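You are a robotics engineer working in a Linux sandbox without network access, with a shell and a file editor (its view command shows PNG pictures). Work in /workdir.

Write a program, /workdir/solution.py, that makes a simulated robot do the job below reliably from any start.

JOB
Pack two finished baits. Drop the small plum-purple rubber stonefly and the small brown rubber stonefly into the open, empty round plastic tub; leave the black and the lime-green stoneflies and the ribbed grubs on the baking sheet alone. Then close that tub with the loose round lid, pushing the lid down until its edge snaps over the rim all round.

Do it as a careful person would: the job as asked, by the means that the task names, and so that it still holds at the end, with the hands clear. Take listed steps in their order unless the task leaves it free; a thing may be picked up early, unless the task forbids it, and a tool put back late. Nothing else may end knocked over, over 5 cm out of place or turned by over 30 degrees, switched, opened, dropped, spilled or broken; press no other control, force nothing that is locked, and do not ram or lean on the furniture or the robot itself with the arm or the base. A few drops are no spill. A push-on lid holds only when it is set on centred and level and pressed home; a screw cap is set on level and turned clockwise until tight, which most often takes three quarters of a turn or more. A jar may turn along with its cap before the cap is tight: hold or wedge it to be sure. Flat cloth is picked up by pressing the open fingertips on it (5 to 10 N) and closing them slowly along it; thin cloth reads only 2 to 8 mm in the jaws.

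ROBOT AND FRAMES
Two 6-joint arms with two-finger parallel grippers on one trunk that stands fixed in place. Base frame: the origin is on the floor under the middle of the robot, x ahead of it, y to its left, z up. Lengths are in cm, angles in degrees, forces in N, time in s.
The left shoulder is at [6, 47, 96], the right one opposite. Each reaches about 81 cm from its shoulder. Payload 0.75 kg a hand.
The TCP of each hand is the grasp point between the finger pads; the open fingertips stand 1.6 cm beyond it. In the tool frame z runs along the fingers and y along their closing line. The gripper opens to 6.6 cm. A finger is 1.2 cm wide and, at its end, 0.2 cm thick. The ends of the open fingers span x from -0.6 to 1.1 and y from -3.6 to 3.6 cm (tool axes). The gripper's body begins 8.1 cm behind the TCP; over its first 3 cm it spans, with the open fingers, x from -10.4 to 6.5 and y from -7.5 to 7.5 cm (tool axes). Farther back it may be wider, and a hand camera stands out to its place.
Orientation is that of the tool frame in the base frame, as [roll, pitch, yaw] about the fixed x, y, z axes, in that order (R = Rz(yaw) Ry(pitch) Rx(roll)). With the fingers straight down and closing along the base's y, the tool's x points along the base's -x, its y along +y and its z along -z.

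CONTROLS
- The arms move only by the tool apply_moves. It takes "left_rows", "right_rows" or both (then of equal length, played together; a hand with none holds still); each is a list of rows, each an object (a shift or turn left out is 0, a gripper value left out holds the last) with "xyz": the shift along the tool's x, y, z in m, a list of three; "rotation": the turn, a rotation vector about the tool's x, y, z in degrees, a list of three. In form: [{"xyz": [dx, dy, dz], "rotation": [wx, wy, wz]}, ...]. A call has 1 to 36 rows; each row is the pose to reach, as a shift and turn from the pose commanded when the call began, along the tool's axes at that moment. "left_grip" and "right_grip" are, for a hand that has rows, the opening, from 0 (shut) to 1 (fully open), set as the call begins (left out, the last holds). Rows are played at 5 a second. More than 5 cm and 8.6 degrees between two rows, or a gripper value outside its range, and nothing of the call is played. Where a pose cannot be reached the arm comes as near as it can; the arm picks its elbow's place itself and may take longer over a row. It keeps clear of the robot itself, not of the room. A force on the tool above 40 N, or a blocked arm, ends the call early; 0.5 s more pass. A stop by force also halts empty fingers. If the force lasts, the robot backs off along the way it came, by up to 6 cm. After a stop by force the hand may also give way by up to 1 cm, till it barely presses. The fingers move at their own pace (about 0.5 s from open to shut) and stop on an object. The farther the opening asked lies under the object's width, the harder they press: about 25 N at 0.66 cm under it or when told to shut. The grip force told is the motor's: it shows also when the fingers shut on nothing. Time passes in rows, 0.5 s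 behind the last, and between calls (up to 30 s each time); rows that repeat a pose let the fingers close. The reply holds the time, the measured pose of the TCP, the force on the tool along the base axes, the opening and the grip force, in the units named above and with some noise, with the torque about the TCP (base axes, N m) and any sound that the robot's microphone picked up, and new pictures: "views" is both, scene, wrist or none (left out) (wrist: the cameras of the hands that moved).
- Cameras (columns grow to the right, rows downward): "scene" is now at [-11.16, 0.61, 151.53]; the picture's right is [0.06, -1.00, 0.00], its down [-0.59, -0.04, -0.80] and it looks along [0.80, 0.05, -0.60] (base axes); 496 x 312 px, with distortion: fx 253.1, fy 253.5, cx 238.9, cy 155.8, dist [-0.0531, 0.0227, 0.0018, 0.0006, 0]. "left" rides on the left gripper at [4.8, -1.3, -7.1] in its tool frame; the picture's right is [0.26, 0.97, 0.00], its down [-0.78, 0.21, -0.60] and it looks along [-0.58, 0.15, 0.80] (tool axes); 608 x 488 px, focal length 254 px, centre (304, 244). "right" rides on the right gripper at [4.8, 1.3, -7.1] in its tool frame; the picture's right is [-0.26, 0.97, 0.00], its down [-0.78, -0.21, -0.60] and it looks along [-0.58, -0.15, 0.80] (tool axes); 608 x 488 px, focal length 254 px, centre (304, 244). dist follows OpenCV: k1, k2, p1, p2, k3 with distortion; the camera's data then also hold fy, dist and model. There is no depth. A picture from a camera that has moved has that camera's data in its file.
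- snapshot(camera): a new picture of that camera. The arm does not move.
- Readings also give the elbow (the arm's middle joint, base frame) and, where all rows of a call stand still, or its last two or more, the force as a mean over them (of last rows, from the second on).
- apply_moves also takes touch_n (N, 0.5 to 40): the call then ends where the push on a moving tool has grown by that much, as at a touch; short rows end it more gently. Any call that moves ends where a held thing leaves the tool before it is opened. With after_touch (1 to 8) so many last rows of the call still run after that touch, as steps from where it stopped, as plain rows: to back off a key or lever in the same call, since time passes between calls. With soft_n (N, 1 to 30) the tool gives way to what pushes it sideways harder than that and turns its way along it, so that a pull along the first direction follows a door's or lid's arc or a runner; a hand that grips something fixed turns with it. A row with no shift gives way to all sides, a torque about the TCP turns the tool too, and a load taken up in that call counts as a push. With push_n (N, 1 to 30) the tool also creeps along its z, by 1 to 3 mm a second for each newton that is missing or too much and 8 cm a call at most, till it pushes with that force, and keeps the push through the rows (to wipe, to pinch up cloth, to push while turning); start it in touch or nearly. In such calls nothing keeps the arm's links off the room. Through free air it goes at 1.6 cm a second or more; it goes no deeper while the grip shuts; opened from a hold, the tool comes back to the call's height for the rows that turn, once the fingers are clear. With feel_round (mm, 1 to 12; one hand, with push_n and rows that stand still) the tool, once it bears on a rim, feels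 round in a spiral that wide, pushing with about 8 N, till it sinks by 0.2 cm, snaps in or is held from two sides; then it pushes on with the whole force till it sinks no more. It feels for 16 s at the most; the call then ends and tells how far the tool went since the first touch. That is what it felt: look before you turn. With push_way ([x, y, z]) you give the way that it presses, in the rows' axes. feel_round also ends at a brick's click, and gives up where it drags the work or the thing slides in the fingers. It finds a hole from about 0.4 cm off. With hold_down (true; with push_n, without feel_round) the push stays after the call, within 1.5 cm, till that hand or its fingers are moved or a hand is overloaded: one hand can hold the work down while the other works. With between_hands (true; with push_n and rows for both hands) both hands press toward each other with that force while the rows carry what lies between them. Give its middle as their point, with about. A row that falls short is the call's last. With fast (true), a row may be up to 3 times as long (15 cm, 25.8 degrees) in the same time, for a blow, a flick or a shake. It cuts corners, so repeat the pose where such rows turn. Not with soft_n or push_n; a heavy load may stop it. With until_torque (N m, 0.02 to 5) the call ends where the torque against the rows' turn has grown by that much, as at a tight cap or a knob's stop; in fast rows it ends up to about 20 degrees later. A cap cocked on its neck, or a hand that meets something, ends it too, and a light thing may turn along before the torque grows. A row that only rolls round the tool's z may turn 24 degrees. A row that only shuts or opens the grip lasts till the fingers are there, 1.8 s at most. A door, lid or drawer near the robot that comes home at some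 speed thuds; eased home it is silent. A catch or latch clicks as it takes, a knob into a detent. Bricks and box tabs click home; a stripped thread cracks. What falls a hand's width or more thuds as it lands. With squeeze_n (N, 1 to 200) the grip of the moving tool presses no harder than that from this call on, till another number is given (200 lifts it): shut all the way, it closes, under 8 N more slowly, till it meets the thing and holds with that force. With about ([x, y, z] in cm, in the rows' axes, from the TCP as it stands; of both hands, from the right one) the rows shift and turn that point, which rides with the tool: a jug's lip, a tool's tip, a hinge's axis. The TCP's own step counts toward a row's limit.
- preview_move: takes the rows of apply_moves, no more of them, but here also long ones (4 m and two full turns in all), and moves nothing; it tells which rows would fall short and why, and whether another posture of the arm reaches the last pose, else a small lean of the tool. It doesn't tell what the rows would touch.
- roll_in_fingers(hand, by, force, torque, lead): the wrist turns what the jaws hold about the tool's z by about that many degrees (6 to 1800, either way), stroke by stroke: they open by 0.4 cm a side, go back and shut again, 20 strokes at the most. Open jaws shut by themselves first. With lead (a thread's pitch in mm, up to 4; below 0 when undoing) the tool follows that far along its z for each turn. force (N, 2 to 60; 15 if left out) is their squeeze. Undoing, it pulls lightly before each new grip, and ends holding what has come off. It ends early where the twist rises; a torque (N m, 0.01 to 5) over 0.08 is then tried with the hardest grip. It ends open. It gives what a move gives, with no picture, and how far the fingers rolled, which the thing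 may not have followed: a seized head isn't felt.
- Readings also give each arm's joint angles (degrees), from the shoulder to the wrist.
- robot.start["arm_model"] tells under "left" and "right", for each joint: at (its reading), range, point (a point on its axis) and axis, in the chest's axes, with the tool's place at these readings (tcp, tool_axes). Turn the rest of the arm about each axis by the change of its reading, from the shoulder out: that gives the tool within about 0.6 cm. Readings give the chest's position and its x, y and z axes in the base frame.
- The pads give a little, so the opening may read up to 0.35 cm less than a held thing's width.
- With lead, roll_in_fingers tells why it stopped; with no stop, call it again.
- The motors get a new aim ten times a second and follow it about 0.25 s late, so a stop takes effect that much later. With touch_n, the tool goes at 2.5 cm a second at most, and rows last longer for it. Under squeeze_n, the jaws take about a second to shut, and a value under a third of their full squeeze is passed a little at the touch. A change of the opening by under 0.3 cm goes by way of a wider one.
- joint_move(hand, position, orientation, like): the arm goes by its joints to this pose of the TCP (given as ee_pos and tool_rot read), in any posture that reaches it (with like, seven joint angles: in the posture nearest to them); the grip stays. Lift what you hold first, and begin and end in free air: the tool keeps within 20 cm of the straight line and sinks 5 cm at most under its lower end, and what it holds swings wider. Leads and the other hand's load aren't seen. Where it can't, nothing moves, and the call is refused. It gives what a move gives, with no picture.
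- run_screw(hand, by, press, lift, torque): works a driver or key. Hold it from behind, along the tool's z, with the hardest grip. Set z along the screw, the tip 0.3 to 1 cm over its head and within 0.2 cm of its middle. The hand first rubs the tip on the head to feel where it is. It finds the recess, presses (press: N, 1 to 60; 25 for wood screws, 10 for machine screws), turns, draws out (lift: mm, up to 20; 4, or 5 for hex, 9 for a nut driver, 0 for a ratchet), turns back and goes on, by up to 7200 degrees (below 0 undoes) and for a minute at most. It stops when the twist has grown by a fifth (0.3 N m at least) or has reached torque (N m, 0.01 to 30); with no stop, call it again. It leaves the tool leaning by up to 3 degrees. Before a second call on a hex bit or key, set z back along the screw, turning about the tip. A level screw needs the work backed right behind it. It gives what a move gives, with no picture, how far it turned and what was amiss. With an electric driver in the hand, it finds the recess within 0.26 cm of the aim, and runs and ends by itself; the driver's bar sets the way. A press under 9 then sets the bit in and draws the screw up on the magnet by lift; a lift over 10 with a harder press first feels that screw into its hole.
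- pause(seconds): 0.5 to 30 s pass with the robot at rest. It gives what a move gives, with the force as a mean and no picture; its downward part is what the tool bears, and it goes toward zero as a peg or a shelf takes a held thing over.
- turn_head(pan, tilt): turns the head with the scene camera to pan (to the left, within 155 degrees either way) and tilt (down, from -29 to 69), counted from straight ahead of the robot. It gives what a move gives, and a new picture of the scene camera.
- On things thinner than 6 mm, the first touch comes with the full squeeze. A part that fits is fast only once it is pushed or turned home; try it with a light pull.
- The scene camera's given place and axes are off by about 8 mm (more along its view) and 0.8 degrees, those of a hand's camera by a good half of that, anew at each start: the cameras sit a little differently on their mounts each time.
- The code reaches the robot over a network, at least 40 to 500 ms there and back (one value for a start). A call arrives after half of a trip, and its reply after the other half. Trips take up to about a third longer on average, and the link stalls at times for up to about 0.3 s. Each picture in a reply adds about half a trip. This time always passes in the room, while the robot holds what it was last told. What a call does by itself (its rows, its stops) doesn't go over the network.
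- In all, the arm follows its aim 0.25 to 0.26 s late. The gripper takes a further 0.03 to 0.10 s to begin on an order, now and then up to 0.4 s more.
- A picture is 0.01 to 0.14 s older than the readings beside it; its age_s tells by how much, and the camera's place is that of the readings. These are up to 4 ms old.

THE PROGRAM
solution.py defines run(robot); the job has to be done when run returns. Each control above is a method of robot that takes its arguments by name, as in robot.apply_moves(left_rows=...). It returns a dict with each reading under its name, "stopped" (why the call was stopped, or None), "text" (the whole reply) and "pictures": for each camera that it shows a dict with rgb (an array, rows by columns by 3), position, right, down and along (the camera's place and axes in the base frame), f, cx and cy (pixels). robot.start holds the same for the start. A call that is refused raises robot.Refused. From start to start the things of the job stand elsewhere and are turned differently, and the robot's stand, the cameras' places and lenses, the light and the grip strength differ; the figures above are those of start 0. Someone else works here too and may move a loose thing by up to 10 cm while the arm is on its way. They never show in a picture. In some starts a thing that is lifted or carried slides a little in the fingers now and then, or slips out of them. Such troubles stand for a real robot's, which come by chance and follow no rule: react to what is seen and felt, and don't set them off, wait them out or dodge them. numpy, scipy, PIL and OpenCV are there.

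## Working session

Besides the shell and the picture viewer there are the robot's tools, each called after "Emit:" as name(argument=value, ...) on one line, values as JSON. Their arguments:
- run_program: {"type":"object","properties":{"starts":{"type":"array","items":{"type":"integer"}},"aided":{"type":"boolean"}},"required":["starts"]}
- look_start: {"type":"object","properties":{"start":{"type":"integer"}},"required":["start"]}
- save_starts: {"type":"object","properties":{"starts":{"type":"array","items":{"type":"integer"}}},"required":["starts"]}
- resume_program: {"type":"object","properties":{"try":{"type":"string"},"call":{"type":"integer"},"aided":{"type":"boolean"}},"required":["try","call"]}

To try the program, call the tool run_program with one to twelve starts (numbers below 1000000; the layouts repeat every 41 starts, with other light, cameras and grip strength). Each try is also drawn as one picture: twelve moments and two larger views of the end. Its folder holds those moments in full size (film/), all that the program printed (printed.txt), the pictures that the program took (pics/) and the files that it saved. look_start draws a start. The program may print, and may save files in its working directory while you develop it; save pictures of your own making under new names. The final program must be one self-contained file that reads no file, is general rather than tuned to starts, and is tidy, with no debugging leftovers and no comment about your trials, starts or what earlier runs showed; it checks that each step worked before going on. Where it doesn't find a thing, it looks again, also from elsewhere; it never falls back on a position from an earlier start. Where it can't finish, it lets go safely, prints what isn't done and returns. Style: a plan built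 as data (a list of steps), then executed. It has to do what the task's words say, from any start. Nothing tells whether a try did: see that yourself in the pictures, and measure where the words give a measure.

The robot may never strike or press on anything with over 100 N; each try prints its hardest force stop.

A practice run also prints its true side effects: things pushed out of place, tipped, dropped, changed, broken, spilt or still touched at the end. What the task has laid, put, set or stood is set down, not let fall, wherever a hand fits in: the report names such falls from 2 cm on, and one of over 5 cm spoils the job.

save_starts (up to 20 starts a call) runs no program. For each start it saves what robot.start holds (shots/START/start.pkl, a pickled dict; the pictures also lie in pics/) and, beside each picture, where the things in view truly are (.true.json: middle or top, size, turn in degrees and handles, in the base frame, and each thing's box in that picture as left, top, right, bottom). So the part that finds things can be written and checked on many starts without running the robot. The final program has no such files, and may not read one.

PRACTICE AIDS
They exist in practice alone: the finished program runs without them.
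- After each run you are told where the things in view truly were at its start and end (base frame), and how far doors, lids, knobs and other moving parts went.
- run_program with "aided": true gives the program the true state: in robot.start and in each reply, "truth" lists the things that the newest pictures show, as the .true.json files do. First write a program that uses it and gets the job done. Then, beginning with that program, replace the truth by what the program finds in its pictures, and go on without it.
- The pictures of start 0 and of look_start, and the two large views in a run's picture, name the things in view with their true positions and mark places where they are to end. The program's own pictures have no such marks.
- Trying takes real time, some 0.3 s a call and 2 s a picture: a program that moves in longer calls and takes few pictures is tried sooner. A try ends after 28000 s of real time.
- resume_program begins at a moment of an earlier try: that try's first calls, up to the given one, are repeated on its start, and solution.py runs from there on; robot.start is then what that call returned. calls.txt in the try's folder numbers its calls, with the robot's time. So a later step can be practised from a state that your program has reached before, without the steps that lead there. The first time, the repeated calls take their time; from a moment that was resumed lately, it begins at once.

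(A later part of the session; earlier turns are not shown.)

```bash
cd /workdir; cat src/c_arm.py; cat src/e_plan.py; cat src/z_debug.py; cat build.sh
```

```text
# ---------------------------------------------------------------- arms

Pose = namedtuple("Pose", "tip axes")


def forward(side, q):
    """The pose of the fingertips at the joint angles `q`."""
    swivel = about_z(q[0])
    forearm = swivel @ about_y(q[1] + q[2])
    wrist = (SHOULDER[side] + UPPER_ARM * (swivel @ about_y(q[1] + ELBOW_OFFSET))[:, 2]
             + FOREARM * forearm[:, 2])
    axes = forearm @ about_z(q[3]) @ about_y(q[4]) @ about_z(q[5])
    return Pose(wrist + axes @ (HAND + TIP), axes)


def inverse(side, pose, bend):
    """Joint angles for `pose`, with the wrist bent to the side `bend` (1 or -1)."""
    wrist = pose.tip - pose.axes @ (HAND + TIP) - SHOULDER[side]
    cosine = (wrist @ wrist - UPPER_ARM ** 2 - FOREARM ** 2) / (2 * UPPER_ARM * FOREARM)
    elbow = np.arccos(np.clip(cosine, -1, 1))
    upper = np.degrees(np.arctan2(np.hypot(wrist[0], wrist[1]), wrist[2]) - np.arctan2(
        FOREARM * np.sin(elbow), UPPER_ARM + FOREARM * np.cos(elbow)))
    swivel, elbow = bearing(wrist), np.degrees(elbow)
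    rest = (about_z(swivel) @ about_y(upper + elbow)).T @ pose.axes
    return np.array([swivel, upper - ELBOW_OFFSET, elbow + ELBOW_OFFSET,
                     bearing(bend * rest[:, 2]),
                     bend * np.degrees(np.arccos(np.clip(rest[2, 2], -1, 1))),
                     bearing(bend * rest[2] * [-1, 1, 0])])


def trails(side, q):
    """How far each joint trails its command at `q`, when it rises and when it falls."""
    heights = np.array([backed(forward(side, q + change), 16).tip[2]
                        for change in np.eye(7, 6, -1)])
    return TRAIL + TRAIL_BY_LEVER * np.degrees(heights[0] - heights[1:])


def joint_room(side, poses, bend):
    """Degrees that the poses leave to the nearest joint limit or to a straight wrist."""
    q = np.array([inverse(side, pose, bend) for pose in poses])
    if len(q) > 1 and abs(np.diff(q, axis=0)).max() > 150:
        return -1.0
    return min((q - JOINT_LOW).min(), (JOINT_HIGH - q).min(), abs(q[:, 4]).min() - 5)


def between(a, b, step=3.0, angle=6.0):
    """Poses on the straight way from `a` to `b`, at most `step` and `angle` apart."""
    rotation = turn_vector(b.axes @ a.axes.T)
    count = int(max(np.linalg.norm(b.tip - a.tip) / step, np.linalg.norm(rotation) / angle)) + 1
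    return [Pose(a.tip + (b.tip - a.tip) * t, turn(rotation * t) @ a.axes)
            for t in np.arange(1, count + 1) / count]


def shifted(pose, shift):
    return Pose(pose.tip + shift, pose.axes)


def backed(pose, distance):
    return shifted(pose, -distance * pose.axes[:, 2])


def touching(place, axes, opening=0.0):
    """The pose in which the lowest part of the fingers' ends is at `place`."""
    return Pose(place + axes @ [0.75 * axes[2, 0], opening / 2 * np.tanh(8 * axes[2, 1]), 0], axes)


def raised(side, pose):
    """The pose at travel height, drawn in toward the shoulder as far as reach needs."""
    pose = Pose(at_height(pose.tip, max(pose.tip[2], TRAVEL_HEIGHT)), pose.axes)
    wrist = pose.tip - pose.axes @ (HAND + TIP) - SHOULDER[side]
    excess = np.linalg.norm(flat(wrist)) - np.sqrt(EASY_REACH ** 2 - wrist[2] ** 2)
    return shifted(pose, -max(excess, 0) * unit(flat(wrist)))


def finger_points(side, opening, backs):
    """Corners of a finger's sections at `backs` cm behind its end, in the tool frame."""
    return np.array([[x + flare * back, side * (opening / 2 + out * (0.2 + FLARE[1] * back)),
                      TIP[2] - back]
                     for back in backs for x, flare in zip(TIP_X, FLARE[::2]) for out in (0, 1)])


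def hand_points(opening):
    """Points on the fingers and on the parts behind them, measured from the tip."""
    fingers = [finger_points(side, opening, np.arange(0, 9.1, 0.75)) for side in (-1, 1)]
    body = grid(np.linspace(-10.4, 6.5, 9), np.linspace(-7.5, 7.5, 8), [-8.1])
    camera = grid([3.2, 6.5], span(3.4, 1.7), [0.0])
    camera[:, 2] = -7.1 + 0.75 * (camera[:, 0] - 4.8)
    return np.vstack(fingers) - TIP, np.vstack([body, camera]) - TIP


def placed(points, pose):
    return pose.tip + points @ pose.axes.T


def tub_room(points, foot, inside=False):
    """The least gap between the points and the tub's wall, seen from outside or inside."""
    radius, height = flat_distance(points, foot), points[:, 2] - foot[2]
    gap = radius - np.interp(height, (0, TUB_HEIGHT), (TUB_FLOOR_RADIUS, TUB_RADIUS))
    gap = -gap if inside else gap
    over = np.hypot(gap if inside else np.maximum(gap, 0), height - TUB_HEIGHT)
    return np.where(height > TUB_HEIGHT, over, gap).min()


class Link:
    """The robot with its newest readings and all that its microphone has heard."""

    def __init__(self, robot):
        self.robot, self.reply, self.heard = robot, robot.start, ""

    def call(self, control, **arguments):
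        try:
            reply = getattr(self.robot, control)(**arguments)
        except self.robot.Refused as refusal:
            raise Refusal(f"{control} was refused: {refusal}") from refusal
        self.reply = {**self.reply, **reply}
        self.heard += "".join(line for line in reply["text"].splitlines() if "heard" in line)
        return self.reply


class Arm:
    """One arm. Its soft joints trail their commands, so it aims ahead by that much."""

    def __init__(self, link, side):
        self.link, self.side, self.bend = link, side, 1
        self.command = None  # the commanded pose, while it is known
        self.mount, self.mount_contrast = np.zeros(3), 0.0
        self.parked = False

    def reading(self, name):
        return self.link.reply[f"{self.side}_{name}"]

    @property
    def pose(self):
        axes = Rotation.from_euler("xyz", self.reading("tool_rot"), degrees=True).as_matrix()
        return Pose(self.reading("ee_pos") + axes @ TIP, axes)

    @property
    def opening(self):
        return self.reading("opening")

    def joints(self, pose):
        return inverse(self.side, pose, self.bend)

    def swing(self, pose, bend):
        """Goes to `pose` by the joints, which also makes the commanded pose known."""
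        like = inverse(self.side, pose, bend) * JOINT_SIGNS[self.side]
        self.command = None
        reply = self.link.call(
            "joint_move", hand=self.side, position=(pose.tip - pose.axes @ TIP).tolist(),
            orientation=Rotation.from_matrix(pose.axes).as_euler("xyz", degrees=True).tolist(),
            like=np.insert(like, 2, 0.0).tolist())
        self.bend = 1 if self.reading("joint angles")[5] > 0 else -1
        if reply["stopped"]:
            raise Trouble(f"the {self.side} arm was stopped: {reply['stopped']}")
        self.command = pose

    def swing_over(self, goal, bend):
        """Swings to `goal` at travel height: at once or, if that is refused, in stages."""
        self.rise()
        start, goal = self.joints(self.pose), raised(self.side, goal)
        try:
            self.swing(goal, bend)
        except Refusal:
            for q in np.linspace(start, inverse(self.side, goal, bend), 5)[1:]:
                if abs(q[4]) > 5:
                    self.swing(raised(self.side, forward(self.side, q)), np.sign(q[4]))

    def play(self, commands, **options):
        """Plays the commanded poses as rows."""
        commands = [pose for a, b in zip([self.command] + commands, commands)
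                    for pose in between(a, b, 4.0, 8.0)]
        for first in range(0, len(commands), 36):
            start, part = self.command, commands[first:first + 36]
            origin = start.tip - start.axes @ TIP
            rows = [{"xyz": ((pose.tip - pose.axes @ TIP - origin) @ start.axes / 100).tolist(),
                     "rotation": turn_vector(start.axes.T @ pose.axes).tolist()} for pose in part]
            reply = self.link.call("apply_moves", **{f"{self.side}_rows": rows}, **options)
            self.command = self.pose if reply["stopped"] else part[-1]
            if reply["stopped"]:
                raise Trouble(f"the {self.side} arm was stopped: {reply['stopped']}")

    def commands_along(self, poses):
        """The commands that lead through `poses`; the first takes up the joints' slack."""
        last = self.joints(self.pose)
        trail, commands = last - self.joints(self.command), []
        beyond = np.clip(trail - trails(self.side, last), [[-0.7], [0]], [[0], [0.7]])
        for pose in poses:
            q = self.joints(pose)
            change = np.where(abs(q - last) > 0.08, q - last, 0)
            trail = np.select([change > 0, change < 0], list(trails(self.side, q) + beyond), trail)
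            if not commands:
                commands.append(forward(self.side, last - trail))
            commands.append(forward(self.side, q - trail))
            last = last + change
        return commands

    def follow(self, goals, step=2.5, **options):
        """Goes in straight lines through the `goals`, by `step` cm a row."""
        poses = [pose for a, b in zip([self.pose, *goals], goals) for pose in between(a, b, step)]
        if joint_room(self.side, poses, self.bend) < 0:
            raise Trouble(f"the {self.side} arm can't reach there")
        commands = self.commands_along(poses)
        self.play(commands + commands[-1:] * 2, **options)

    def go(self, goal, step=2.5):
        self.follow([goal], step)

    def settle(self, goal, tolerance=0.2, step=2.5):
        """Goes to `goal` and corrects till the readings agree."""
        for _ in range(4):
            self.go(goal, step)
            if np.linalg.norm(self.pose.tip - goal.tip) < tolerance:
                break

    def rise(self):
        """Goes up to travel height, or as near to it as the arm can."""
        self.play(between(self.command, raised(self.side, self.command), 2.5))

    def travel(self, goal, bend=1):
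        """Goes to a pose that lies clear above the things on the bench."""
        self.parked = False
        if self.command is None:
            self.swing(self.pose, self.bend)
        if bend != self.bend or joint_room(self.side, between(self.pose, goal), bend) < 5:
            self.swing_over(goal, bend)
        self.go(goal)

    def park(self):
        if not self.parked:
            self.travel(Pose(SHOULDER[self.side] + PARK, pointing(0, 0)))
            self.parked = True

    def grip(self, opening, squeeze=200):
        self.play([self.command] * 2, squeeze_n=squeeze, **{f"{self.side}_grip": opening / JAW})

    def press(self, force, seconds, goal=None):
        """Presses down with `force`, standing still or sliding to `goal`."""
        commands = self.commands_along(between(self.pose, goal, 0.6)) if goal else [self.command]
        self.play(commands + commands[-1:] * int(5 * seconds), push_n=force,
                  push_way=(-UP @ self.command.axes).tolist())

    def ease_off(self):
        """Takes most of a press's load off the fingertips, but leaves them in touch."""
        rise = np.clip((self.reading("force")[2] - LIGHT_TOUCH) / STIFFNESS, 0, 0.7)
        self.play([shifted(self.command, rise * UP)] * 2)

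    def lift_off(self, height):
        """Rises from a press, after which the commanded height is not known."""
        goal = self.pose.tip[2] + height
        for _ in range(6):
            missing = goal - self.pose.tip[2]
            if missing < 0.4:
                break
            self.play(between(self.command, shifted(self.command, missing * UP), 1.0))
        self.swing(self.pose, self.bend)

    def withdraw(self, distance):
        """Backs off along the fingers, after which the commanded pose is known again."""
        self.command = self.command or self.pose
        self.play(between(self.command, backed(self.command, distance), 1.0))
        self.swing(self.pose, self.bend)

    def look(self):
        """A picture of the hand's camera, with its mount corrected and the fingers masked."""
        picture = self.link.call("snapshot", camera=self.side)["pictures"][self.side]
        tip, axes = self.pose
        origin = tip - axes @ TIP
        if self.opening > JAW - 0.2 and self.mount_contrast < 0.7:
            mount, contrast = mount_offset(View(picture, (picture["position"] - origin) @ axes,
                                                axes.T @ camera_axes(picture)), self.opening)
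            if contrast > self.mount_contrast:
                self.mount, self.mount_contrast = mount, contrast
        view = View(picture, picture["position"] + axes @ self.mount)
        for side in (-1, 1):
            view.hide(origin + finger_points(side, self.opening, (0.0, 7.0)) @ axes.T)
        return view
# ---------------------------------------------------------------- the plan

Step = namedtuple("Step", "name action arguments again")  # again: the step to go back to

PLAN = [
    Step("find the things", Job.survey, (), "find the things"),
    Step("look into the tub", Job.look_into_tub, (), "find the things"),
    Step("pick up the plum stonefly", Job.pick_fly, ("plum",), "find the things"),
    Step("drop the plum stonefly", Job.drop_fly, ("plum",), "find the things"),
    Step("pick up the brown stonefly", Job.pick_fly, ("brown",), "find the things"),
    Step("drop the brown stonefly", Job.drop_fly, ("brown",), "find the things"),
    Step("slide the lid near the edge", Job.slide_lid_near_edge, (), "find the things"),
    Step("slide the lid over the edge", Job.slide_lid_over_edge, (), "find the things"),
    Step("pinch the lid", Job.pinch_lid, (), "find the things"),
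    Step("hook the lid on the tub", Job.hook_lid, (), "find the things"),
    Step("let the lid down", Job.let_lid_down, (), "look at the lid"),
    Step("look at the lid", Job.sight_lid, (), "find the things"),
    Step("level the lid", Job.level_lid, (), "press the lid home"),
    Step("press the lid home", Job.press_lid, (), "look at the lid"),
    Step("leave the tub in its place", Job.return_tub, (), "look at the lid"),
]


def worked(name, action, *arguments):
    try:
        action(*arguments)
    except Trouble as trouble:
        print(f"{name}: {trouble}")
        return False
    return True


def run(robot):
    job, names = Job(robot), [step.name for step in PLAN]
    failures, index = Counter(), 0
    while index < len(PLAN) and failures[names[index]] < ATTEMPTS:
        step = PLAN[index]
        if worked(step.name, step.action, job, *step.arguments):
            index += 1
            continue
        worked("let go", job.let_go)
        failures[step.name] += 1
        if failures[step.name] < ATTEMPTS:
            index = names.index(step.again)
    for arm in job.arms:
        worked("clear the hand", arm.park)
    print("not done: " + ", ".join(names[index:]) if index < len(PLAN) else "done")
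# ---------------------------------------------------------------- DEBUG TAIL
import pickle, traceback, time as _time
np.set_printoptions(precision=2, suppress=True, linewidth=220)
_LOG = open('log.txt', 'w'); _REC = []; _S = dict(n=0, truth={}, step='', job=None)
def log(*a): print(*a, file=_LOG, flush=True)
def _truth(reply):
    T = {}
    for t in reply.get('truth') or []:
        n = t['name']
        if n in ('plum stonefly', 'brown stonefly'): T[n[:-9]] = t
        elif n in ('tub lid', 'bait tub'):
            if t.get('yaw') == _S.get('fixed_yaw', 999): continue
            T.setdefault(n[-3:] + '_all', []).append(t)
    return T
def _tstr(reply):
    out = []
    for t in reply.get('truth') or []:
        n = t['name']
        if n in ('plum stonefly', 'brown stonefly'): out.append('%s%s y%d' % (n[:2], t['centre'], t.get('yaw', 0)))
        elif n in ('tub lid', 'bait tub'):
            z = t['centre'][2]
            if (n == 'bait tub' and z == 97.4 or n == 'tub lid' and z == 99.9) and not t.get('tilt'): continue
            out.append('%s%s t%s' % (n[-3:], t['centre'], t.get('tilt')))
    return ' '.join(out)
_call = Link.call
def call(self, control, **a):
    r = _call(self, control, **a); _S['n'] += 1
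    side = a.get('hand') or ('left' if 'left_rows' in a else 'right' if 'right_rows' in a else a.get('camera'))
    extra = [l for l in r['text'].split('\n') if l.startswith(('heard', 'stopped')) or 'short' in l]
    if control in ('snapshot', 'turn_head'): log('#%d' % _S['n'], control, side, _tstr(r))
    elif side in SHOULDER:
        arm = [x for x in _S['job'].arms if x.side == side][0]
        o = {k: v for k, v in a.items() if k in ('push_n',) or k.endswith('_grip')}
        log('#%d' % _S['n'], 't%.0f' % r['time'], side[0], 'jm' if control == 'joint_move' else 'r%d' % len(a[side + '_rows']), o or '', 'tip', arm.pose.tip, 'op', r[side + '_opening'], r[side + '_force'] if 'push_n' in a else '', 'q', arm.joints(arm.pose).round(), *extra)
    return r
Link.call = call
_go = Arm.go
def go(self, goal, *a, **k):
    _go(self, goal, *a, **k); log('     err', self.pose.tip - goal.tip, turn_vector(self.pose.axes @ goal.axes.T).round(1))
Arm.go = go
_look = Arm.look
def look(self):
    v = _look(self); _keep('look', v, (), {}); return v
Arm.look = look
def _png(view):
    if 'png' not in view.__dict__: view.png = cv2.imencode('.png', view.lens['rgb'])[1]
    return view.png
def _keep(name, view, a, k, out=None):
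    job = _S['job']
    _REC.append(dict(f=name, n=_S['n'], step=_S['step'], side=job.hand.side, pose=tuple(job.hand.pose), opening=job.hand.opening, mount=job.hand.mount,
                     lens={x: y for x, y in view.lens.items() if x != 'rgb'}, position=view.position, axes=view.axes, 
                     png=_png(view), hidden=cv2.imencode('.png', view.hidden)[1], args=[tuple(x) if isinstance(x, tuple) else x for x in a], kw=k, out=tuple(out) if isinstance(out, tuple) else None, truth=job.link.reply.get('truth')))
def _wrap(name, show):
    f = globals()[name]
    def g(*a, **k):
        t = _time.process_time(); r = f(*a, **k)
        view = a[0]; job = _S['job']
        log('   ', name, show(r), '%.1fs' % (_time.process_time() - t))
        if name != 'mount_offset': _keep(name, view, a[1:], k, r)
        return r
    globals()[name] = g
_wrap('find_flies', lambda r: ['%s %s y%.0f s%.2f' % (f.kind, f.place[:2].round(1), f.yaw, f.score) for f in r if f.place[0] > 28])
_wrap('find_flies_in_tub', lambda r: {k: str(p.round(1)) for k, p in r.items()})
_wrap('find_round', lambda r: r and 'ok')
_wrap('fit_round', lambda r: '%s axis %s sup %.2f' % (r.foot, np.degrees(r.axis[:2]).round(1), r.support))
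_wrap('find_front_edge', lambda r: r and '%s %.1f' % (r.point, bearing(r.inward)))
_wrap('mount_offset', lambda r: r)
for _n in globals().get('_MORE', ()): _wrap(_n, lambda r: r)
_init = Job.__init__
def init(self, robot): _init(self, robot); _S['job'] = self
Job.__init__ = init
_sight = Job.sight_lid
def sight(self): _sight(self); log('    SLOPE', np.degrees(self.slope[:2]).round(1), 'stray', self.stray[:2].round(1))
Job.sight_lid = sight
PLAN = [s._replace(action=sight) if s.action is _sight else s for s in PLAN]
def _step(step):
    def action(job, *a):
        _S['step'] = step.name; log('==', step.name)
        try: step.action(job, *a)
        except Trouble as e: log('!! TROUBLE', e); raise
    return step._replace(action=action)
PLAN = [_step(s) for s in PLAN]
_run = run
def run(robot):
    try: _run(robot)
    except Exception: log(traceback.format_exc()); print(traceback.format_exc()[-600:])
    finally: pickle.dump(_REC, open('rec.pkl', 'wb'))
#!/bin/bash
# usage: build.sh [debug]
cd /workdir; python3 - "$@" <<'P'
import sys
parts=['a_head','b_vision','c_arm','d_job','e_plan']+(['z_debug'] if 'debug' in sys.argv else [])
s='\n\n\n'.join(open(f'src/{p}.py').read().strip('\n') for p in parts)+'\n'
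for a in sys.argv[1:]:
    if a.startswith('only='): s=s.replace("PLAN = [_step(s) for s in PLAN]","PLAN = [_step(s) for k, s in enumerate(PLAN) if k in (%s,)]"%a[5:])
open('solution.py','w').write(s); compile(s,'solution.py','exec')
P
```

```bash
cd /workdir; sed -n 1,330p src/d_job.py
```

```text
# ---------------------------------------------------------------- postures

def shortfall(value, wanted):
    """A cost that is nothing at `wanted` and grows steeply toward zero."""
    return 10 * max(0.0, 1 - value / wanted) ** 2


def cheapest(options, what):
    """The option of least cost among tuples (cost, ...), without its cost."""
    best = min(options, key=lambda option: option[0], default=None)
    if best is None:
        raise Trouble(f"no posture to {what}")
    return best[1:]


def downward_postures(arm, place, yaws):
    """(cost, pose) for each yaw at which the hand reaches `place` and can look at it."""
    for yaw, lean in product(yaws, LEANS):
        pose = Pose(place, pointing(yaw, lean))
        room = joint_room(arm.side, [backed(pose, LOOK_DISTANCE), shifted(pose, 3.5 * UP), pose], 1)
        if room > 3:
            yield shortfall(room, 20) + (lean / 25) ** 2, pose


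def outward_yaws(arm, place, half=30):
    return bearing(place - SHOULDER[arm.side]) + span(half, 15)


def looking_options(arms, place):
    for arm in arms:
        for cost, pose in downward_postures(arm, place, outward_yaws(arm, place, 0)):
            yield cost, arm, pose


def tub_options(arms, tub):
    """Postures to look into the tub, in which the hand also reaches its far half."""
    for arm in arms:
        yield from looking_options([arm], tub + 4 * UP + unit(flat(tub - SHOULDER[arm.side])))


def grasp_options(arms, place, fly_yaw, tub):
    fingers, body = hand_points(FLY_OPENING)
    for arm in arms:
        onward = min((cost for cost, _, _ in tub_options([arm], tub + UP)), default=50)
        for skew, half_turn in product(span(50, 10), (0, 180)):
            yaw = fly_yaw + skew + half_turn
            aside = wrap(yaw - bearing(place - SHOULDER[arm.side]))
            for cost, pose in downward_postures(arm, place, [yaw] if abs(aside) < 115 else []):
                room = min(tub_room(placed(np.vstack([fingers, body]), pose), tub),
                           placed(body, pose)[:, 2].min() - place[2] - 1.0)
                yield (cost + onward + (skew / 22) ** 2 + (aside / 100) ** 2
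                       + shortfall(room, 2.0), arm, pose)


def release_options(arm, axes, tub, lying):
    """(cost, pose over the rim, pose inside) for letting a fly go low down, clear of the wall."""
    points = np.vstack(hand_points(RELEASE_OPENING))
    for offset in grid(span(2.0, 0.5), span(2.0, 0.5), [0.0]):
        entry, aside = Pose(tub + offset + (TUB_HEIGHT + 1.5) * UP, axes), np.hypot(*offset[:2])
        if aside > 2.1 or joint_room(arm.side, [entry], arm.bend) < 1:
            continue
        gap = min((flat_distance(place, offset) for place in lying), default=3.0)
        for height in np.arange(1.2, 4.8, 0.4):
            pose = Pose(tub + offset + height * UP, axes)
            room = tub_room(placed(points, pose), tub, inside=True)
            yield ((height / 2) ** 2 + (aside / 4) ** 2 + 0.3 * shortfall(gap, 3.0)
                   + shortfall(room, 0.9), entry, pose)


def slide_options(arm, start, shift, tub):
    """Postures to slide the lid; fingers that lean far grip it only when turned flat."""
    points = np.vstack(hand_points(SLIDE_OPENING))
    for yaw, lean in product(outward_yaws(arm, start), LEANS):
        pose = touching(start, pointing(yaw, lean, 0 if lean <= 25 else 90), SLIDE_OPENING)
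        way = [backed(pose, 7.0), shifted(pose, 2.5 * UP), pose, *between(pose, shifted(pose, shift))]
        room = joint_room(arm.side, way, 1)
        if room > 3:
            gap = min(tub_room(placed(points, at), tub) for at in way)
            yield shortfall(room, 20) + (lean / 25) ** 2 + shortfall(gap, 2.0), pose


def edge_options(arms, place, inward):
    """Postures to look along the bench's edge at `place`, so that its front does not show."""
    for arm, aside, lean in product(arms, (-90, 90), LEANS):
        axes = pointing(bearing(inward), lean, aside)
        camera = place + inward + 5 * axes[:, 0] + 20 * UP
        pose = Pose(camera + axes @ (TIP - CAMERA[arm.side]), axes)
        room = joint_room(arm.side, [pose], 1)
        if room > 3:
            yield shortfall(room, 30) + (lean / 25) ** 2, arm, pose


def edgewise(side, yaw, pitch):
    """Tool axes with the jaws one over the other and the camera on the upper side."""
    return pointing(yaw, 90 - pitch, 90 if side == "right" else -90)


def pinch_pose(side, lid, yaw):
    """Where the hand pinches the `lid`, which then still leans on its far edge."""
    axes, rotation = edgewise(side, yaw, PINCH_PITCH), tilt_to(lid.axis)
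    height = LID_HEIGHT / 2 + 2 * LID_RADIUS * np.sin(np.radians(PINCH_PITCH))
    return Pose(lid.foot + rotation @ ((BITE - LID_RADIUS) * heading(yaw) + height * UP),
                rotation @ axes)


def pinched_lid(side, droop=0.0):
    """The lid between the jaws of an edgewise hand, in tool axes from their tip."""
    upper = UP @ edgewise(side, 0, 0)
    rotation = turn(droop * np.cross(upper, UP))
    return Round(rotation @ (LID_RADIUS * UP - LID_HEIGHT / 2 * upper) - BITE * UP,
                 rotation @ upper, 1.0)


def carried(lid, pose):
    return Round(placed(lid.foot, pose), pose.axes @ lid.axis, lid.support)


def in_hand(lid, pose):
    return Round((lid.foot - pose.tip) @ pose.axes, lid.axis @ pose.axes, lid.support)


def droop_of(held):
    """The angle by which a lid that is given in tool axes hangs down from the fingers."""
    return np.degrees(np.arcsin(held.axis[2]))


def hook_pose(side, tub, yaw, held, stage):
    """Where the hand holds the lid's far skirt by the tub's rim, at a `stage` of its way."""
    gap, height, _ = stage
    axes = edgewise(side, yaw, max(HOOK_TILT - droop_of(held), PINCH_PITCH))
    skirt = held.foot + SKIRT_RADIUS * unit(UP - held.axis[2] * held.axis)
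    tip = (TUB_RADIUS + gap) * heading(yaw) + (TUB_HEIGHT + height) * UP - axes @ skirt
    return Pose(tub.foot + tilt_to(tub.axis) @ tip, tilt_to(tub.axis) @ axes)


def lowering_poses(side, tub, yaw, rim=TUB_HEIGHT):
    """The way on which the lower finger, ever steeper, lets the lid's edge slip off it."""
    level = [touching((rim + height) * UP - (TUB_RADIUS + gap) * heading(yaw),
                      edgewise(side, yaw, pitch), LOOSE_OPENING) for gap, height, pitch in LOWERING]
    rotation = tilt_to(tub.axis)
    return [Pose(tub.foot + rotation @ tip, rotation @ axes) for tip, axes in level]


def sighting_pose(side, tub, yaw):
    """Where the hand, turned as for hooking, sees the lid on the `tub` from the side."""
    return Pose(tub + 9 * UP - 11.5 * heading(yaw), edgewise(side, yaw, HOOK_TILT))


def standing(foot):
    return Round(foot, UP, 1.0)


def overlooking(pose):
    """The pose from which an edgewise hand sees the lid or the tub ahead of it."""
    return shifted(backed(pose, 4.0), 7.0 * UP)


def hook_options(side, bend, tub, yaw):
    """(cost, yaw, first pose) for the headings near `yaw` along which the lid can be hooked on."""
    for aside in span(70, 10):
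        level, drooping = (hook_pose(side, standing(tub), yaw + aside,
                                     pinched_lid(side, droop), HOOKING[1])
                           for droop in (0, 25))
        leaving = lowering_poses(side, standing(tub), yaw + aside)
        room = joint_room(side, [overlooking(level), drooping, level, *leaving,
                                 overlooking(leaving[-1]), sighting_pose(side, tub, yaw + aside)], bend)
        if room > 5:
            yield shortfall(room, 30) + abs(aside) / 100, yaw + aside, overlooking(level)


def carry_options(arms, lids, tub, inward):
    """Ways to pinch the lid at one of the places `lids` and take it to the tub."""
    points = np.vstack(hand_points(JAW))
    for arm, bend, skew in product(arms, (1, -1), span(30, 10)):
        yaw = bearing(inward) + skew
        hooks = sorted(hook_options(arm.side, bend, tub, yaw), key=lambda option: option[0])
        for (hook_cost, _, arrival), (lid_cost, lid) in product(hooks[:1], lids):
            pinch = pinch_pose(arm.side, standing(lid), yaw)
            poses = [backed(pinch, 5), pinch, overlooking(pinch)]
            room = joint_room(arm.side, poses + between(poses[2], arrival, 8, 15), bend)
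            if room > 5:
                gap = min(tub_room(placed(points, pose), tub) for pose in poses)
                yield (hook_cost + lid_cost + shortfall(room, 30) + shortfall(gap, 3.0)
                       + (skew / 35) ** 2 + shortfall(backed(pinch, 27).tip[0] + 12, 10),
                       arm, bend, lid, yaw)


def nudge_pose(lid, way, axes, advance):
    """Where the fingers stand when, rising, they have pushed the `lid` by `advance` along `way`."""
    backs, depth = np.arange(0, 4, 0.1), (1.0 - 0.45 * max(advance, 0)) * UP
    fingers = np.vstack([finger_points(side, PRESS_OPENING, backs) for side in (-1, 1)])
    fingers = (fingers - TIP) @ axes.T - depth
    reach = LID_RADIUS + (fingers[fingers[:, 2] < 0.5] @ way).max()
    return Pose(lid + (advance - reach) * way - depth, axes)


def nudge_options(arms, lid, way):
    """Postures to push the lid along `way`, at best with fingers that lean that way."""
    place = lid - (LID_RADIUS + 2.5) * way
    for arm in arms:
        for cost, pose in downward_postures(arm, place, outward_yaws(arm, place, 60)):
            if joint_room(arm.side, [shifted(pose, 5 * way), shifted(pose, -2 * UP)], 1) > 3:
                yield cost - 3 * pose.axes[:, 2] @ way + abs(pose.axes[:, 1] @ way), arm, pose


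def search_place(unseen, tub, random):
    """A place amid many `unseen` ones near the tub; chance makes each search look anew."""
    worth = (flat_distance(unseen[:, None], unseen) < 8) @ np.exp(-flat_distance(unseen, tub) / 20)
    return unseen[(worth * random.uniform(0.8, 1.0, len(unseen))).argmax()]


def nearest(flies, place):
    return min(flies, key=lambda fly: flat_distance(fly.place, place), default=None)


# ---------------------------------------------------------------- the job

Hooking = namedtuple("Hooking", "arm bend yaw tub")


class Job:
    def __init__(self, robot):
        self.link = Link(robot)
        self.arms = [Arm(self.link, side) for side in SHOULDER]
        self.hand = self.arms[0]  # the arm at work
        self.tub = self.lid = self.edge = None  # as last seen
        self.flies, self.packed = [], {}  # as last seen, on the bench and in the tub
        self.grasps = Counter()  # how often each fly has been grasped
        self.bench, self.random = None, np.random.default_rng(0)  # places to search
        self.way_back = None  # to put back what is held: poses before and after the jaws open
        self.held = None  # the lid, as it lies in the fingers
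        self.hooked = None  # how the lid was put on, and the tub as that hand saw it
        self.slope = self.stray = np.zeros(3)  # the lid's tilt on the tub; how far that has slid

    def bring(self, arm, pose, bend=1):
        """Takes `arm` to `pose`, once the other one is out of the way; empty jaws open."""
        for other in self.arms:
            if other is not arm:
                other.park()
        self.hand = arm
        arm.travel(pose, bend)
        if arm.opening < JAW - 0.2 and not self.way_back:
            arm.grip(JAW)

    def hover_over(self, place):
        arm, pose = cheapest(looking_options(self.arms, place), "look there")
        self.bring(arm, backed(pose, LOOK_DISTANCE))
        return arm

    def survey(self):
        """Finds the tub, the lid, the bench's front edge and likely flies with the head."""
        for arm in self.arms:
            arm.park()
        for pan in (0, 25, -25):
            view = View(self.link.call("turn_head", pan=pan, tilt=45)["pictures"]["scene"])
            tub, lid = (find_round(view, shape, WORK_MIDDLE, WORK_RADIUS, 0.02, 0.3)
                        for shape in (TUB, LID))
            edge = lid and lid.support > 0.5 and find_front_edge(view, lid.foot, span(70, 1.0), 40)
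            if tub and edge:
                self.tub, self.lid, self.edge = tub.foot, lid.foot, edge
                self.flies = [fly for fly in find_flies(view, tub.foot, SEARCH_RADIUS, 0.45)
                              if self.depth_of(fly.place) > -1]
                places, _, wood, seen = top_view(view, tub.foot, SEARCH_RADIUS, 0.5)
                self.bench = places[(closed(wood * seen, 8) > 0.5) & (self.depth_of(places) > 0)
                                    & (flat_distance(places, self.tub) > TUB_RADIUS)]
                return
        raise Trouble("the tub, the lid or the bench's edge is not to be seen")

    def find_fly(self, kind):
        """Looks closely at the likely places, then all over the bench round the tub."""
        likely = sorted(self.flies, key=lambda fly: flat_distance(fly.place, self.tub) / 50
                        - fly.score + 0.3 * (fly.kind != kind))[:3]
        unseen = self.bench
        for _ in range(SEARCH_LOOKS):
            if not likely and not len(unseen):
                break
            place = likely.pop(0).place if likely else search_place(unseen, self.tub, self.random)
            unseen = unseen[flat_distance(unseen, place) > 4]
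            if not any(looking_options(self.arms, place)):
                continue
            view = self.hover_over(place).look()
            seen = find_flies(view, at_height(place, BENCH), 14)
            self.flies = seen + [fly for fly in self.flies if flat_distance(fly.place, place) > 4]
            fly = nearest([fly for fly in seen if fly.kind == kind], place)
            if fly:
                return fly
            view.hide(self.tub + circles(TUB[1] + TUB[0], 20))
            in_sight = view.sees(view.project(unseen[:, None] + circles(((1.5, 0),), 4))).all(1)
            unseen = unseen[~in_sight | (flat_distance(unseen, place) > 12)]
        raise Trouble(f"the {kind} stonefly is not to be seen")

    def see_fly_again(self, fly):
        """The fly in a new picture of the working hand."""
        seen = nearest([other for other in find_flies(self.hand.look(), fly.place, 3.0, 0.5)
                        if other.kind == fly.kind], fly.place)
        if seen is None or abs(wrap(seen.yaw - fly.yaw, 180)) > 30:
            raise Trouble(f"the {fly.kind} stonefly is no longer where it was")
        return seen

    def pick_fly(self, kind):
        """Sets the fingertips on the bench on both sides of the fly, shuts them and lifts it."""
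        if kind in self.packed:
            return
        fly = self.find_fly(kind)
        yaw = fly.yaw + GRASP_SKEWS[self.grasps[kind] % len(GRASP_SKEWS)]
        arm, grasp = cheapest(grasp_options(self.arms, fly.place, yaw, self.tub), "grasp the fly")
        above, across = backed(grasp, LOOK_DISTANCE), unit(flat(grasp.axes[:, 1]))
        self.bring(arm, above)
        fly = self.see_fly_again(fly)
        inland = np.clip(1.2 * fly.inland @ across, -0.7, 0.7) * across
        arm.grip(FLY_OPENING)
        for tries_left in (2, 1, 0):
            arm.settle(shifted(touching(fly.place + inland, grasp.axes), 3.0 * UP), 0.4)
            fly = self.see_fly_again(fly)
            grasp = touching(fly.place + inland, grasp.axes)
            arm.settle(shifted(grasp, 1.2 * UP), 0.3)
            arm.press(6, 2.4)
            miss = arm.pose.tip - grasp.tip
            if np.linalg.norm(miss) < 0.4 or not tries_left:
                break
            fly = fly._replace(place=fly.place + miss[2] * UP)  # the bench's height, as felt
            arm.lift_off(2.0)
        arm.ease_off()
        self.grasps[kind] += 1
        self.shut_on(f"the {kind} stonefly", FLY_SQUEEZE)
        self.way_back = [above, shifted(arm.pose, 0.5 * UP)], [above]
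        arm.lift_off(2.0)
        arm.go(above)
        self.check_hold(f"the {kind} stonefly")
```

```bash
cd /workdir; sed -n 330,620p src/d_job.py; cat dev/ed.py; cat dev/t_intub.py; cat dev/sum.py
```

```text
    def shut_on(self, what, squeeze=200):
        """Shuts the jaws, and opens them again unless they stop at the width of `what`."""
        arm, opening = self.hand, self.hand.opening
        arm.grip(0.0, squeeze)
        if not HELD[0] < arm.opening < HELD[1]:
            arm.grip(min(opening, JAW))
            raise Trouble(f"the jaws did not shut on {what}")

    def check_hold(self, what):
        if not HELD[0] < self.hand.opening < HELD[1]:
            raise Trouble(f"{what} is not in the fingers")

    def see_tub(self, view):
        tub = find_round(view, TUB, self.tub, 12.0, 1.0, 4.0)
        if tub is None:
            raise Trouble("the tub is no longer where it was")
        self.tub = tub.foot
        return tub

    def stand_over_tub(self, arms):
        """Stands one of the `arms` over the tub, and returns its picture from there."""
        for _ in range(3):
            aim = self.tub
            arm, pose = cheapest(tub_options(arms, aim), "reach the tub")
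            self.bring(arm, backed(pose, LOOK_DISTANCE - 1))
            view = arm.look()
            if np.linalg.norm(self.see_tub(view).foot - aim) < 3.0:
                return view
        raise Trouble("the tub does not stay in its place")

    def look_into_tub(self, arms=None):
        self.packed = find_flies_in_tub(self.stand_over_tub(arms or self.arms), self.tub)

    def drop_fly(self, kind):
        """Takes the fly down into the tub, lets it go and sees that it lies there."""
        if kind in self.packed:
            return
        arm = self.hand
        self.stand_over_tub([arm])
        above = arm.pose
        entry, release = cheapest(release_options(arm, above.axes, self.tub, self.packed.values()),
                                  "reach into the tub")
        arm.settle(entry, 0.3)
        arm.go(release, 1.0)
        self.check_hold(f"the {kind} stonefly")
        arm.grip(RELEASE_OPENING)
        self.way_back = None
        arm.go(entry, 1.0)
        arm.go(above)
        self.flies = [fly for fly in self.flies if fly.kind != kind]
        self.look_into_tub([arm])
        if kind not in self.packed:
            raise Trouble(f"the {kind} stonefly is not to be seen in the tub")

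    def see_lid(self, radius=12.0, tilt_doubt=4.0):
        view = self.hand.look()
        lid = find_round(view, LID, self.lid, radius, 1.0, tilt_doubt)
        if lid is None:
            raise Trouble("the lid is no longer where it was")
        self.lid = lid.foot
        return view, lid

    def depth_of(self, place):
        return (place - self.edge.point) @ self.edge.inward

    def brink_places(self):
        """(cost, place) for the places at the bench's edge to which the lid can be slid."""
        inward = self.edge.inward
        for aside in span(16, 4):
            place = self.lid + (BRINK - self.depth_of(self.lid)) * inward + aside * np.cross(
                UP, inward)
            gap = (flat_distance(np.linspace(self.lid, place, 12)[1:], self.tub).min()
                   - LID_RADIUS - TUB_FLOOR_RADIUS)
            yield (aside / 12) ** 2 + 3 * shortfall(gap, 4.0), place

    def slide_lid(self, shift, beyond):
        """Slides the lid under the fingertips, set down `beyond` cm past its middle."""
        arm, start = self.hand, self.lid + beyond * self.edge.inward + LID_HEIGHT * UP
        pose, = cheapest(slide_options(arm, start, shift, self.tub), "slide the lid")
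        arm.travel(backed(pose, 7.0))
        arm.grip(SLIDE_OPENING)
        arm.settle(shifted(pose, 1.5 * UP), 0.4)
        arm.press(6, 2.4)
        arm.press(6, 0.6, shifted(arm.pose, shift))
        arm.lift_off(2.0)
        self.lid = self.lid + shift

    def slide_lid_near_edge(self):
        """Slides the lid toward a part of the edge from which a hand can take it to the tub."""
        if self.depth_of(self.lid) > NEAR_EDGE:
            self.stand_over_lid()
            _, _, place, _ = cheapest(carry_options(
                self.arms, list(self.brink_places()), self.tub, self.edge.inward), "take the lid")
            self.slide_lid(place + 5.0 * self.edge.inward - self.lid, -1.0)

    def slide_lid_over_edge(self):
        """Sees lid and edge in one close picture, then slides the lid till it hangs over."""
        for _ in range(2):
            place = self.lid - self.depth_of(self.lid) * self.edge.inward
            arm, pose = cheapest(edge_options(self.arms, place, self.edge.inward), "see the edge")
            self.bring(arm, pose)
            view, lid = self.see_lid()
            view.level_by(lid)
            edge = find_front_edge(view, self.lid, bearing(self.edge.inward) + span(8, 1.0), 25)
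            if edge is None or (self.lid - edge.point) @ edge.inward > NEAR_EDGE + 1:
                raise Trouble("the lid does not lie near the bench's edge")
            self.edge = edge
        for _ in range(4):
            if self.depth_of(self.lid) < BRINK + BRINK_SLACK:
                return
            self.slide_lid((BRINK - self.depth_of(self.lid)) * edge.inward, 2.0)
            self.bring(arm, pose)
            self.see_lid()
        raise Trouble("the lid does not follow the fingers")

    def pinch_lid(self):
        """Brings the open jaws round the lid's edge by sight, shuts them and lifts it."""
        aim = self.lid
        arm, bend, _, yaw = cheapest(carry_options(
            self.arms, [(0, aim)], self.tub, self.edge.inward), "pinch the lid")
        self.bring(arm, overlooking(pinch_pose(arm.side, standing(aim), yaw)), bend)
        _, lid = self.see_lid()
        if flat_distance(lid.foot, aim) > 5.0:
            raise Trouble("the lid has been moved")
        arm.settle(backed(pinch_pose(arm.side, lid, yaw), 3.0), 0.4)
        for _ in range(6):
            lid = fit_round(arm.look(), LID, lid, doubt(0.4, 0.4, 3.0))
            if lid.support < 0.5:
                raise Trouble("the lid is no longer where it was")
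            pinch = pinch_pose(arm.side, lid, yaw)
            error = (pinch.tip - arm.pose.tip) @ pinch.axes
            if abs(error[2]) < 0.15 and np.hypot(*error[:2]) < 0.4:
                break
            arm.follow([pinch], 0.5, touch_n=25)
        else:
            raise Trouble("the fingers don't come to rest at the lid's edge")
        self.shut_on("the lid")
        self.held = pinched_lid(arm.side)
        inward = self.edge.inward * max(
            run for run in range(7) if not run or flat_distance(
                lid.foot + run * self.edge.inward, self.tub) > LID_RADIUS + TUB_RADIUS + 1)
        way = lowering_poses(arm.side, lid._replace(foot=lid.foot + inward), yaw, 0.0)
        self.way_back = [overlooking(way[0]), shifted(way[0], 2.3 * UP)], way
        low = shifted(arm.pose, 1.8 * UP)
        arm.follow([low, shifted(low, inward), shifted(low, inward + 9 * UP)])
        self.see_held_lid()

    def see_held_lid(self):
        """Sees how the lid lies in the fingers; returns the picture with the lid masked."""
        arm = self.hand
        self.check_hold("the lid")
        view, pose = arm.look(), arm.pose
        fingers, view.hidden = view.hidden, np.zeros_like(view.hidden)
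        lid = fit_held_lid(view, carried(self.held, pose), pose)
        for droop in (0, 10, 20, 30):
            if lid.support < 0.65:
                other = fit_held_lid(view, carried(pinched_lid(arm.side, droop), pose), pose)
                lid = max(lid, other, key=lambda fit: fit.support)
        self.held = in_hand(lid, pose)
        if lid.support < 0.45:
            raise Trouble("the lid does not lie well in the fingers")
        view.hidden = fingers
        view.hide(lid.foot + circles(sum(LID, ()), 30) @ tilt_to(lid.axis).T)
        return view

    def steer_lid(self, tub, yaw):
        """Takes the lid through the stages of hooking; returns the tub, if it stays in sight."""
        arm = self.hand
        for stage in HOOKING:
            arm.settle(hook_pose(arm.side, tub, yaw, self.held, stage), 0.25, stage[-1])
            tub = fit_round(self.see_held_lid(), TUB, tub, doubt(0.5, 0.5, 3.0))
            if tub.support < 0.25:
                arm.go(shifted(arm.pose, 3 * UP), 1.0)
                return None
        return tub

    def hook_lid(self):
        """Dips the lid's far skirt behind the tub's rim and draws it back against it."""
        arm = self.hand
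        for _ in range(4):
            aim = self.tub
            yaw, arrival = cheapest(hook_options(
                arm.side, arm.bend, aim, bearing(arm.pose.axes[:, 2])), "take the lid to the tub")
            arm.go(arrival)
            tub = self.see_tub(self.see_held_lid())
            tub = self.steer_lid(tub, yaw) if np.linalg.norm(tub.foot - aim) < 3.0 else None
            if tub:
                self.hooked = Hooking(arm, arm.bend, yaw, tub)
                return
        raise Trouble("the tub does not stay in its place")

    def let_lid_down(self):
        """The lower finger lowers the lid's near edge onto the rim and slips out."""
        arm, _, yaw, tub = self.hooked
        way = lowering_poses(arm.side, tub, yaw)
        self.way_back = None
        arm.grip(LOOSE_OPENING)
        for pose in way:
            arm.go(pose, 0.4)
        arm.go(overlooking(way[-1]))

    def sight_lid(self):
        """Sees from the side how the lid lies on the tub."""
        arm, bend, yaw, tub = self.hooked
        pose, seat = sighting_pose(arm.side, tub.foot, yaw), tub.foot + SEAT_HEIGHT * tub.axis
        self.bring(arm, shifted(pose, 6 * UP), bend)
        arm.go(pose)
        view = arm.look()
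        arm.go(shifted(pose, 6 * UP))
        lid = max((fit_round(view, LID, tub._replace(foot=seat + self.stray - drag * heading(yaw)),
                             doubt(1.0, 0.4, 4.0)) for drag in (-1, 1, 3)),
                  key=lambda fit: fit.support)
        if lid.support < 0.5:
            raise Trouble("the lid does not lie on the tub")
        self.lid, self.slope, self.stray = lid.foot, flat(lid.axis - tub.axis), flat(lid.foot - seat)

    def nudge_lid(self, way):
        """Pushes the lid on the tub a little along `way`."""
        arm, pose = cheapest(nudge_options(self.arms, self.lid, way), "nudge the lid")
        self.bring(arm, backed(pose, LOOK_DISTANCE))
        self.see_lid(5.0, 6.0)
        start, end = (nudge_pose(self.lid, way, pose.axes, advance) for advance in (-1.0, 1.3))
        arm.grip(PRESS_OPENING)
        arm.settle(shifted(start, 3 * UP), 0.4)
        arm.settle(start, 0.3, 1.0)
        arm.follow([nudge_pose(self.lid, way, pose.axes, 0.0), end], 0.3)
        arm.follow([start, shifted(start, 3 * UP), backed(pose, LOOK_DISTANCE)], 1.0)

    def level_lid(self):
        """Pushes a cocked lid at its low side, till its skirt drops over the rim all round."""
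        for _ in range(2):
            if np.degrees(np.linalg.norm(self.slope)) > LEVEL and not self.snapped:
                self.nudge_lid(-unit(self.slope))
                self.sight_lid()

    @property
    def snapped(self):
        return "snap" in self.link.heard

    def stand_over_lid(self):
        for _ in range(3):
            aim = self.lid
            self.hover_over(aim)
            self.see_lid()
            if np.linalg.norm(self.lid - aim) < 3.0:
                return self.hand
        raise Trouble("the lid does not stay in its place")

    def press_lid(self):
        """Presses the lid's middle and lets go, each time harder, till the snap is heard."""
        for force in PRESS_FORCES:
            arm = self.stand_over_lid()
            above = arm.pose
            arm.grip(PRESS_OPENING)
            arm.settle(touching(self.lid + (LID_HEIGHT + 1.3) * UP, above.axes), 0.3)
            arm.press(force, 3.0)
            arm.lift_off(2.0)
            arm.go(above)
            if self.snapped:
                return
        raise Trouble("the lid did not snap")

    def return_tub(self):
        """Slides the closed tub back if it has strayed from its place."""
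        if np.linalg.norm(self.stray) > STRAY:
            self.stand_over_lid()
            self.slide_lid(-self.stray, 0.0)

    def let_go(self):
        """Puts back what the working hand still holds, and draws the hand clear."""
        arm, way_back, self.way_back = self.hand, self.way_back, None
        if way_back and arm.opening > HELD[0]:
            (above, low), leaving = way_back
            arm.lift_off(max(BENCH + 9 - arm.pose.tip[2], 0.0))
            arm.travel(above, arm.bend)
            arm.go(low, 1.0)
            arm.grip(LOOSE_OPENING)
            for pose in leaving:
                arm.go(pose, 0.6)
        if arm.pose.tip[2] < BENCH + 9:
            arm.withdraw(4.0)
            arm.rise()
def sub(path, old, new):
    s=open(path).read(); assert s.count(old)==1,(path,old,s.count(old)); open(path,'w').write(s.replace(old,new))
def cut(path, start, end, new):
    s=open(path).read(); assert s.count(start)==1,(start,s.count(start)); i=s.index(start); j=s.index(end,i+1) if end else len(s)
    open(path,'w').write(s[:i]+new+s[j:])
A,B,C,D,E=['/workdir/src/%s.py'%n for n in('a_head','b_vision','c_arm','d_job','e_plan')]
import sys; sys.path.insert(0,'/workdir/dev')
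from rec import *
import glob
from scipy.ndimage import median_filter
if not os.path.exists('dev/intub.pkl') or 'new' in sys.argv:
    C=[]
    for run in sorted(glob.glob('runs/02[89]*')+glob.glob('runs/03[01]*')+glob.glob('runs/0[5-9]*')):
        if not os.path.exists(run+'/rec.pkl'): continue
        for r in load(run):
            if r['f']!='find_flies_in_tub': continue
            T=truth(r)
            if 'tub' not in T or T['tub'].get('tilt'): continue
            inside={k for k in('plum','brown') if k in T and flat_distance(np.array(T[k]['centre']),np.array(T['tub']['centre']))<4.5}
            if r['opening']<1.5: continue
            foot=r['args'][0]; places,top,_,seen=top_view(view_of(r),foot+0.7*UP,6,10)
            C.append((run[5:],r['n'],inside,flat_distance(places,foot),top,seen))
    pickle.dump(C,open('dev/intub.pkl','wb'))
C=pickle.load(open('dev/intub.pkl','rb')); print(len(C))
for mode,R,tp,tb,tg in(('g',3.8,.3,.13,-.1),('g',4.3,.3,.13,-.1),('g',4.6,.3,.13,-.1),('g',4.3,.22,.1,0.0),('g',4.3,.22,.13,0.1),('g',4.3,.18,.16,0.3),('l',4.3,.22,.1,0.0),('l',4.3,.18,.13,0.1)):
    S=[]
    for run,n,inside,away,top,seen in C:
        floor=seen&(away<R)
        base=np.median(top[floor],axis=0) if mode=='g' else cv2.medianBlur((top*40).astype(np.uint8),25)[floor]/40+1/80
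        red,green,blue=(top[floor]-base).T
        S.append(('plum' in inside,'brown' in inside,((red-green>tp)&(blue>green-0.05)).sum(),((green-blue>tb)&(green<tg)).sum()))
    s=np.array(S); print(mode,R,tp,tb,tg,*['%s in %s out %s'%('pb'[k],np.sort(s[s[:,k]==1,2+k])[:5],np.sort(s[s[:,k]==0,2+k])[-4:]) for k in(0,1)])
ims=[]
for run,n,inside,away,top,seen in C:
    floor=seen&(away<3.8); red,green,blue=(top[floor]-np.median(top[floor],axis=0)).T
    p,b=((red-green>.3)&(blue>green-0.05)).sum(),((green-blue>.13)&(green<-.1)).sum()
    if ('plum' in inside)!=(p>30) or ('brown' in inside)!=(b>30) or ('plum' not in inside and p>3) or ('brown' not in inside and b>3):
        im=cv2.resize(np.clip(np.exp(top)-5,0,255).astype(np.uint8)[...,::-1],None,fx=2,fy=2); cv2.circle(im,(121,121),76,(0,255,0),1)
        cv2.putText(im,'%s %d %s p%d b%d'%(run.replace('_start','/'),n,''.join(k[0] for k in inside),p,b),(2,14),0,0.5,(0,255,255),1); ims.append(im)
strip(ims)
import sys,re
for run in sys.argv[1:]:
    L=open(run+'/log.txt').read().split('\n'); step=''; out=[]; T0=None; rel=''; t=''; op=''; pend=False
    for l in L:
        if l.startswith('=='): step=l[3:]
        if l.startswith('!!'): out.append('<'+step[:14]+': '+l[11:75]+'>')
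        m=re.match(r'#(\d+) t(\d+)',l)
        if m: t=m.group(2)
        m=re.search(r' op ([0-9.]+)',l)
        if m: op=m.group(1)
        if 'heard' in l: out.append('SNAP' if 'snap' in l[l.index('heard'):] else l[l.index('heard'):][:24])
        if "'push_n': 1" in l and step.startswith('press'): out.append('P')
        if 'SLOPE' in l: out.append(rel+' '+re.sub(' +',' ',l[10:]).replace('[ ','['))
        if 'snapshot' in l and step.startswith(('hook','look at','level','press','leave')):
            tt=re.search(r'tub(\[.*?\]) t(\d+)',l); d=re.search(r'lid(\[.*?\]) t(\d+)',l)
            if tt and d:
                T,Dd=eval(tt.group(1)),eval(d.group(1))
                if T0 is None: T0=T; out.append('op'+op)
                rel='%.1f,%.1f,%.1f/%s m%.1f'%(*(a-b for a,b in zip(Dd,T)),d.group(2),((T[0]-T0[0])**2+(T[1]-T0[1])**2)**.5)
    print(run[5:],'t'+t,*out,open(run+'/printed.txt').read().strip().split('\n')[-1][:40])
```

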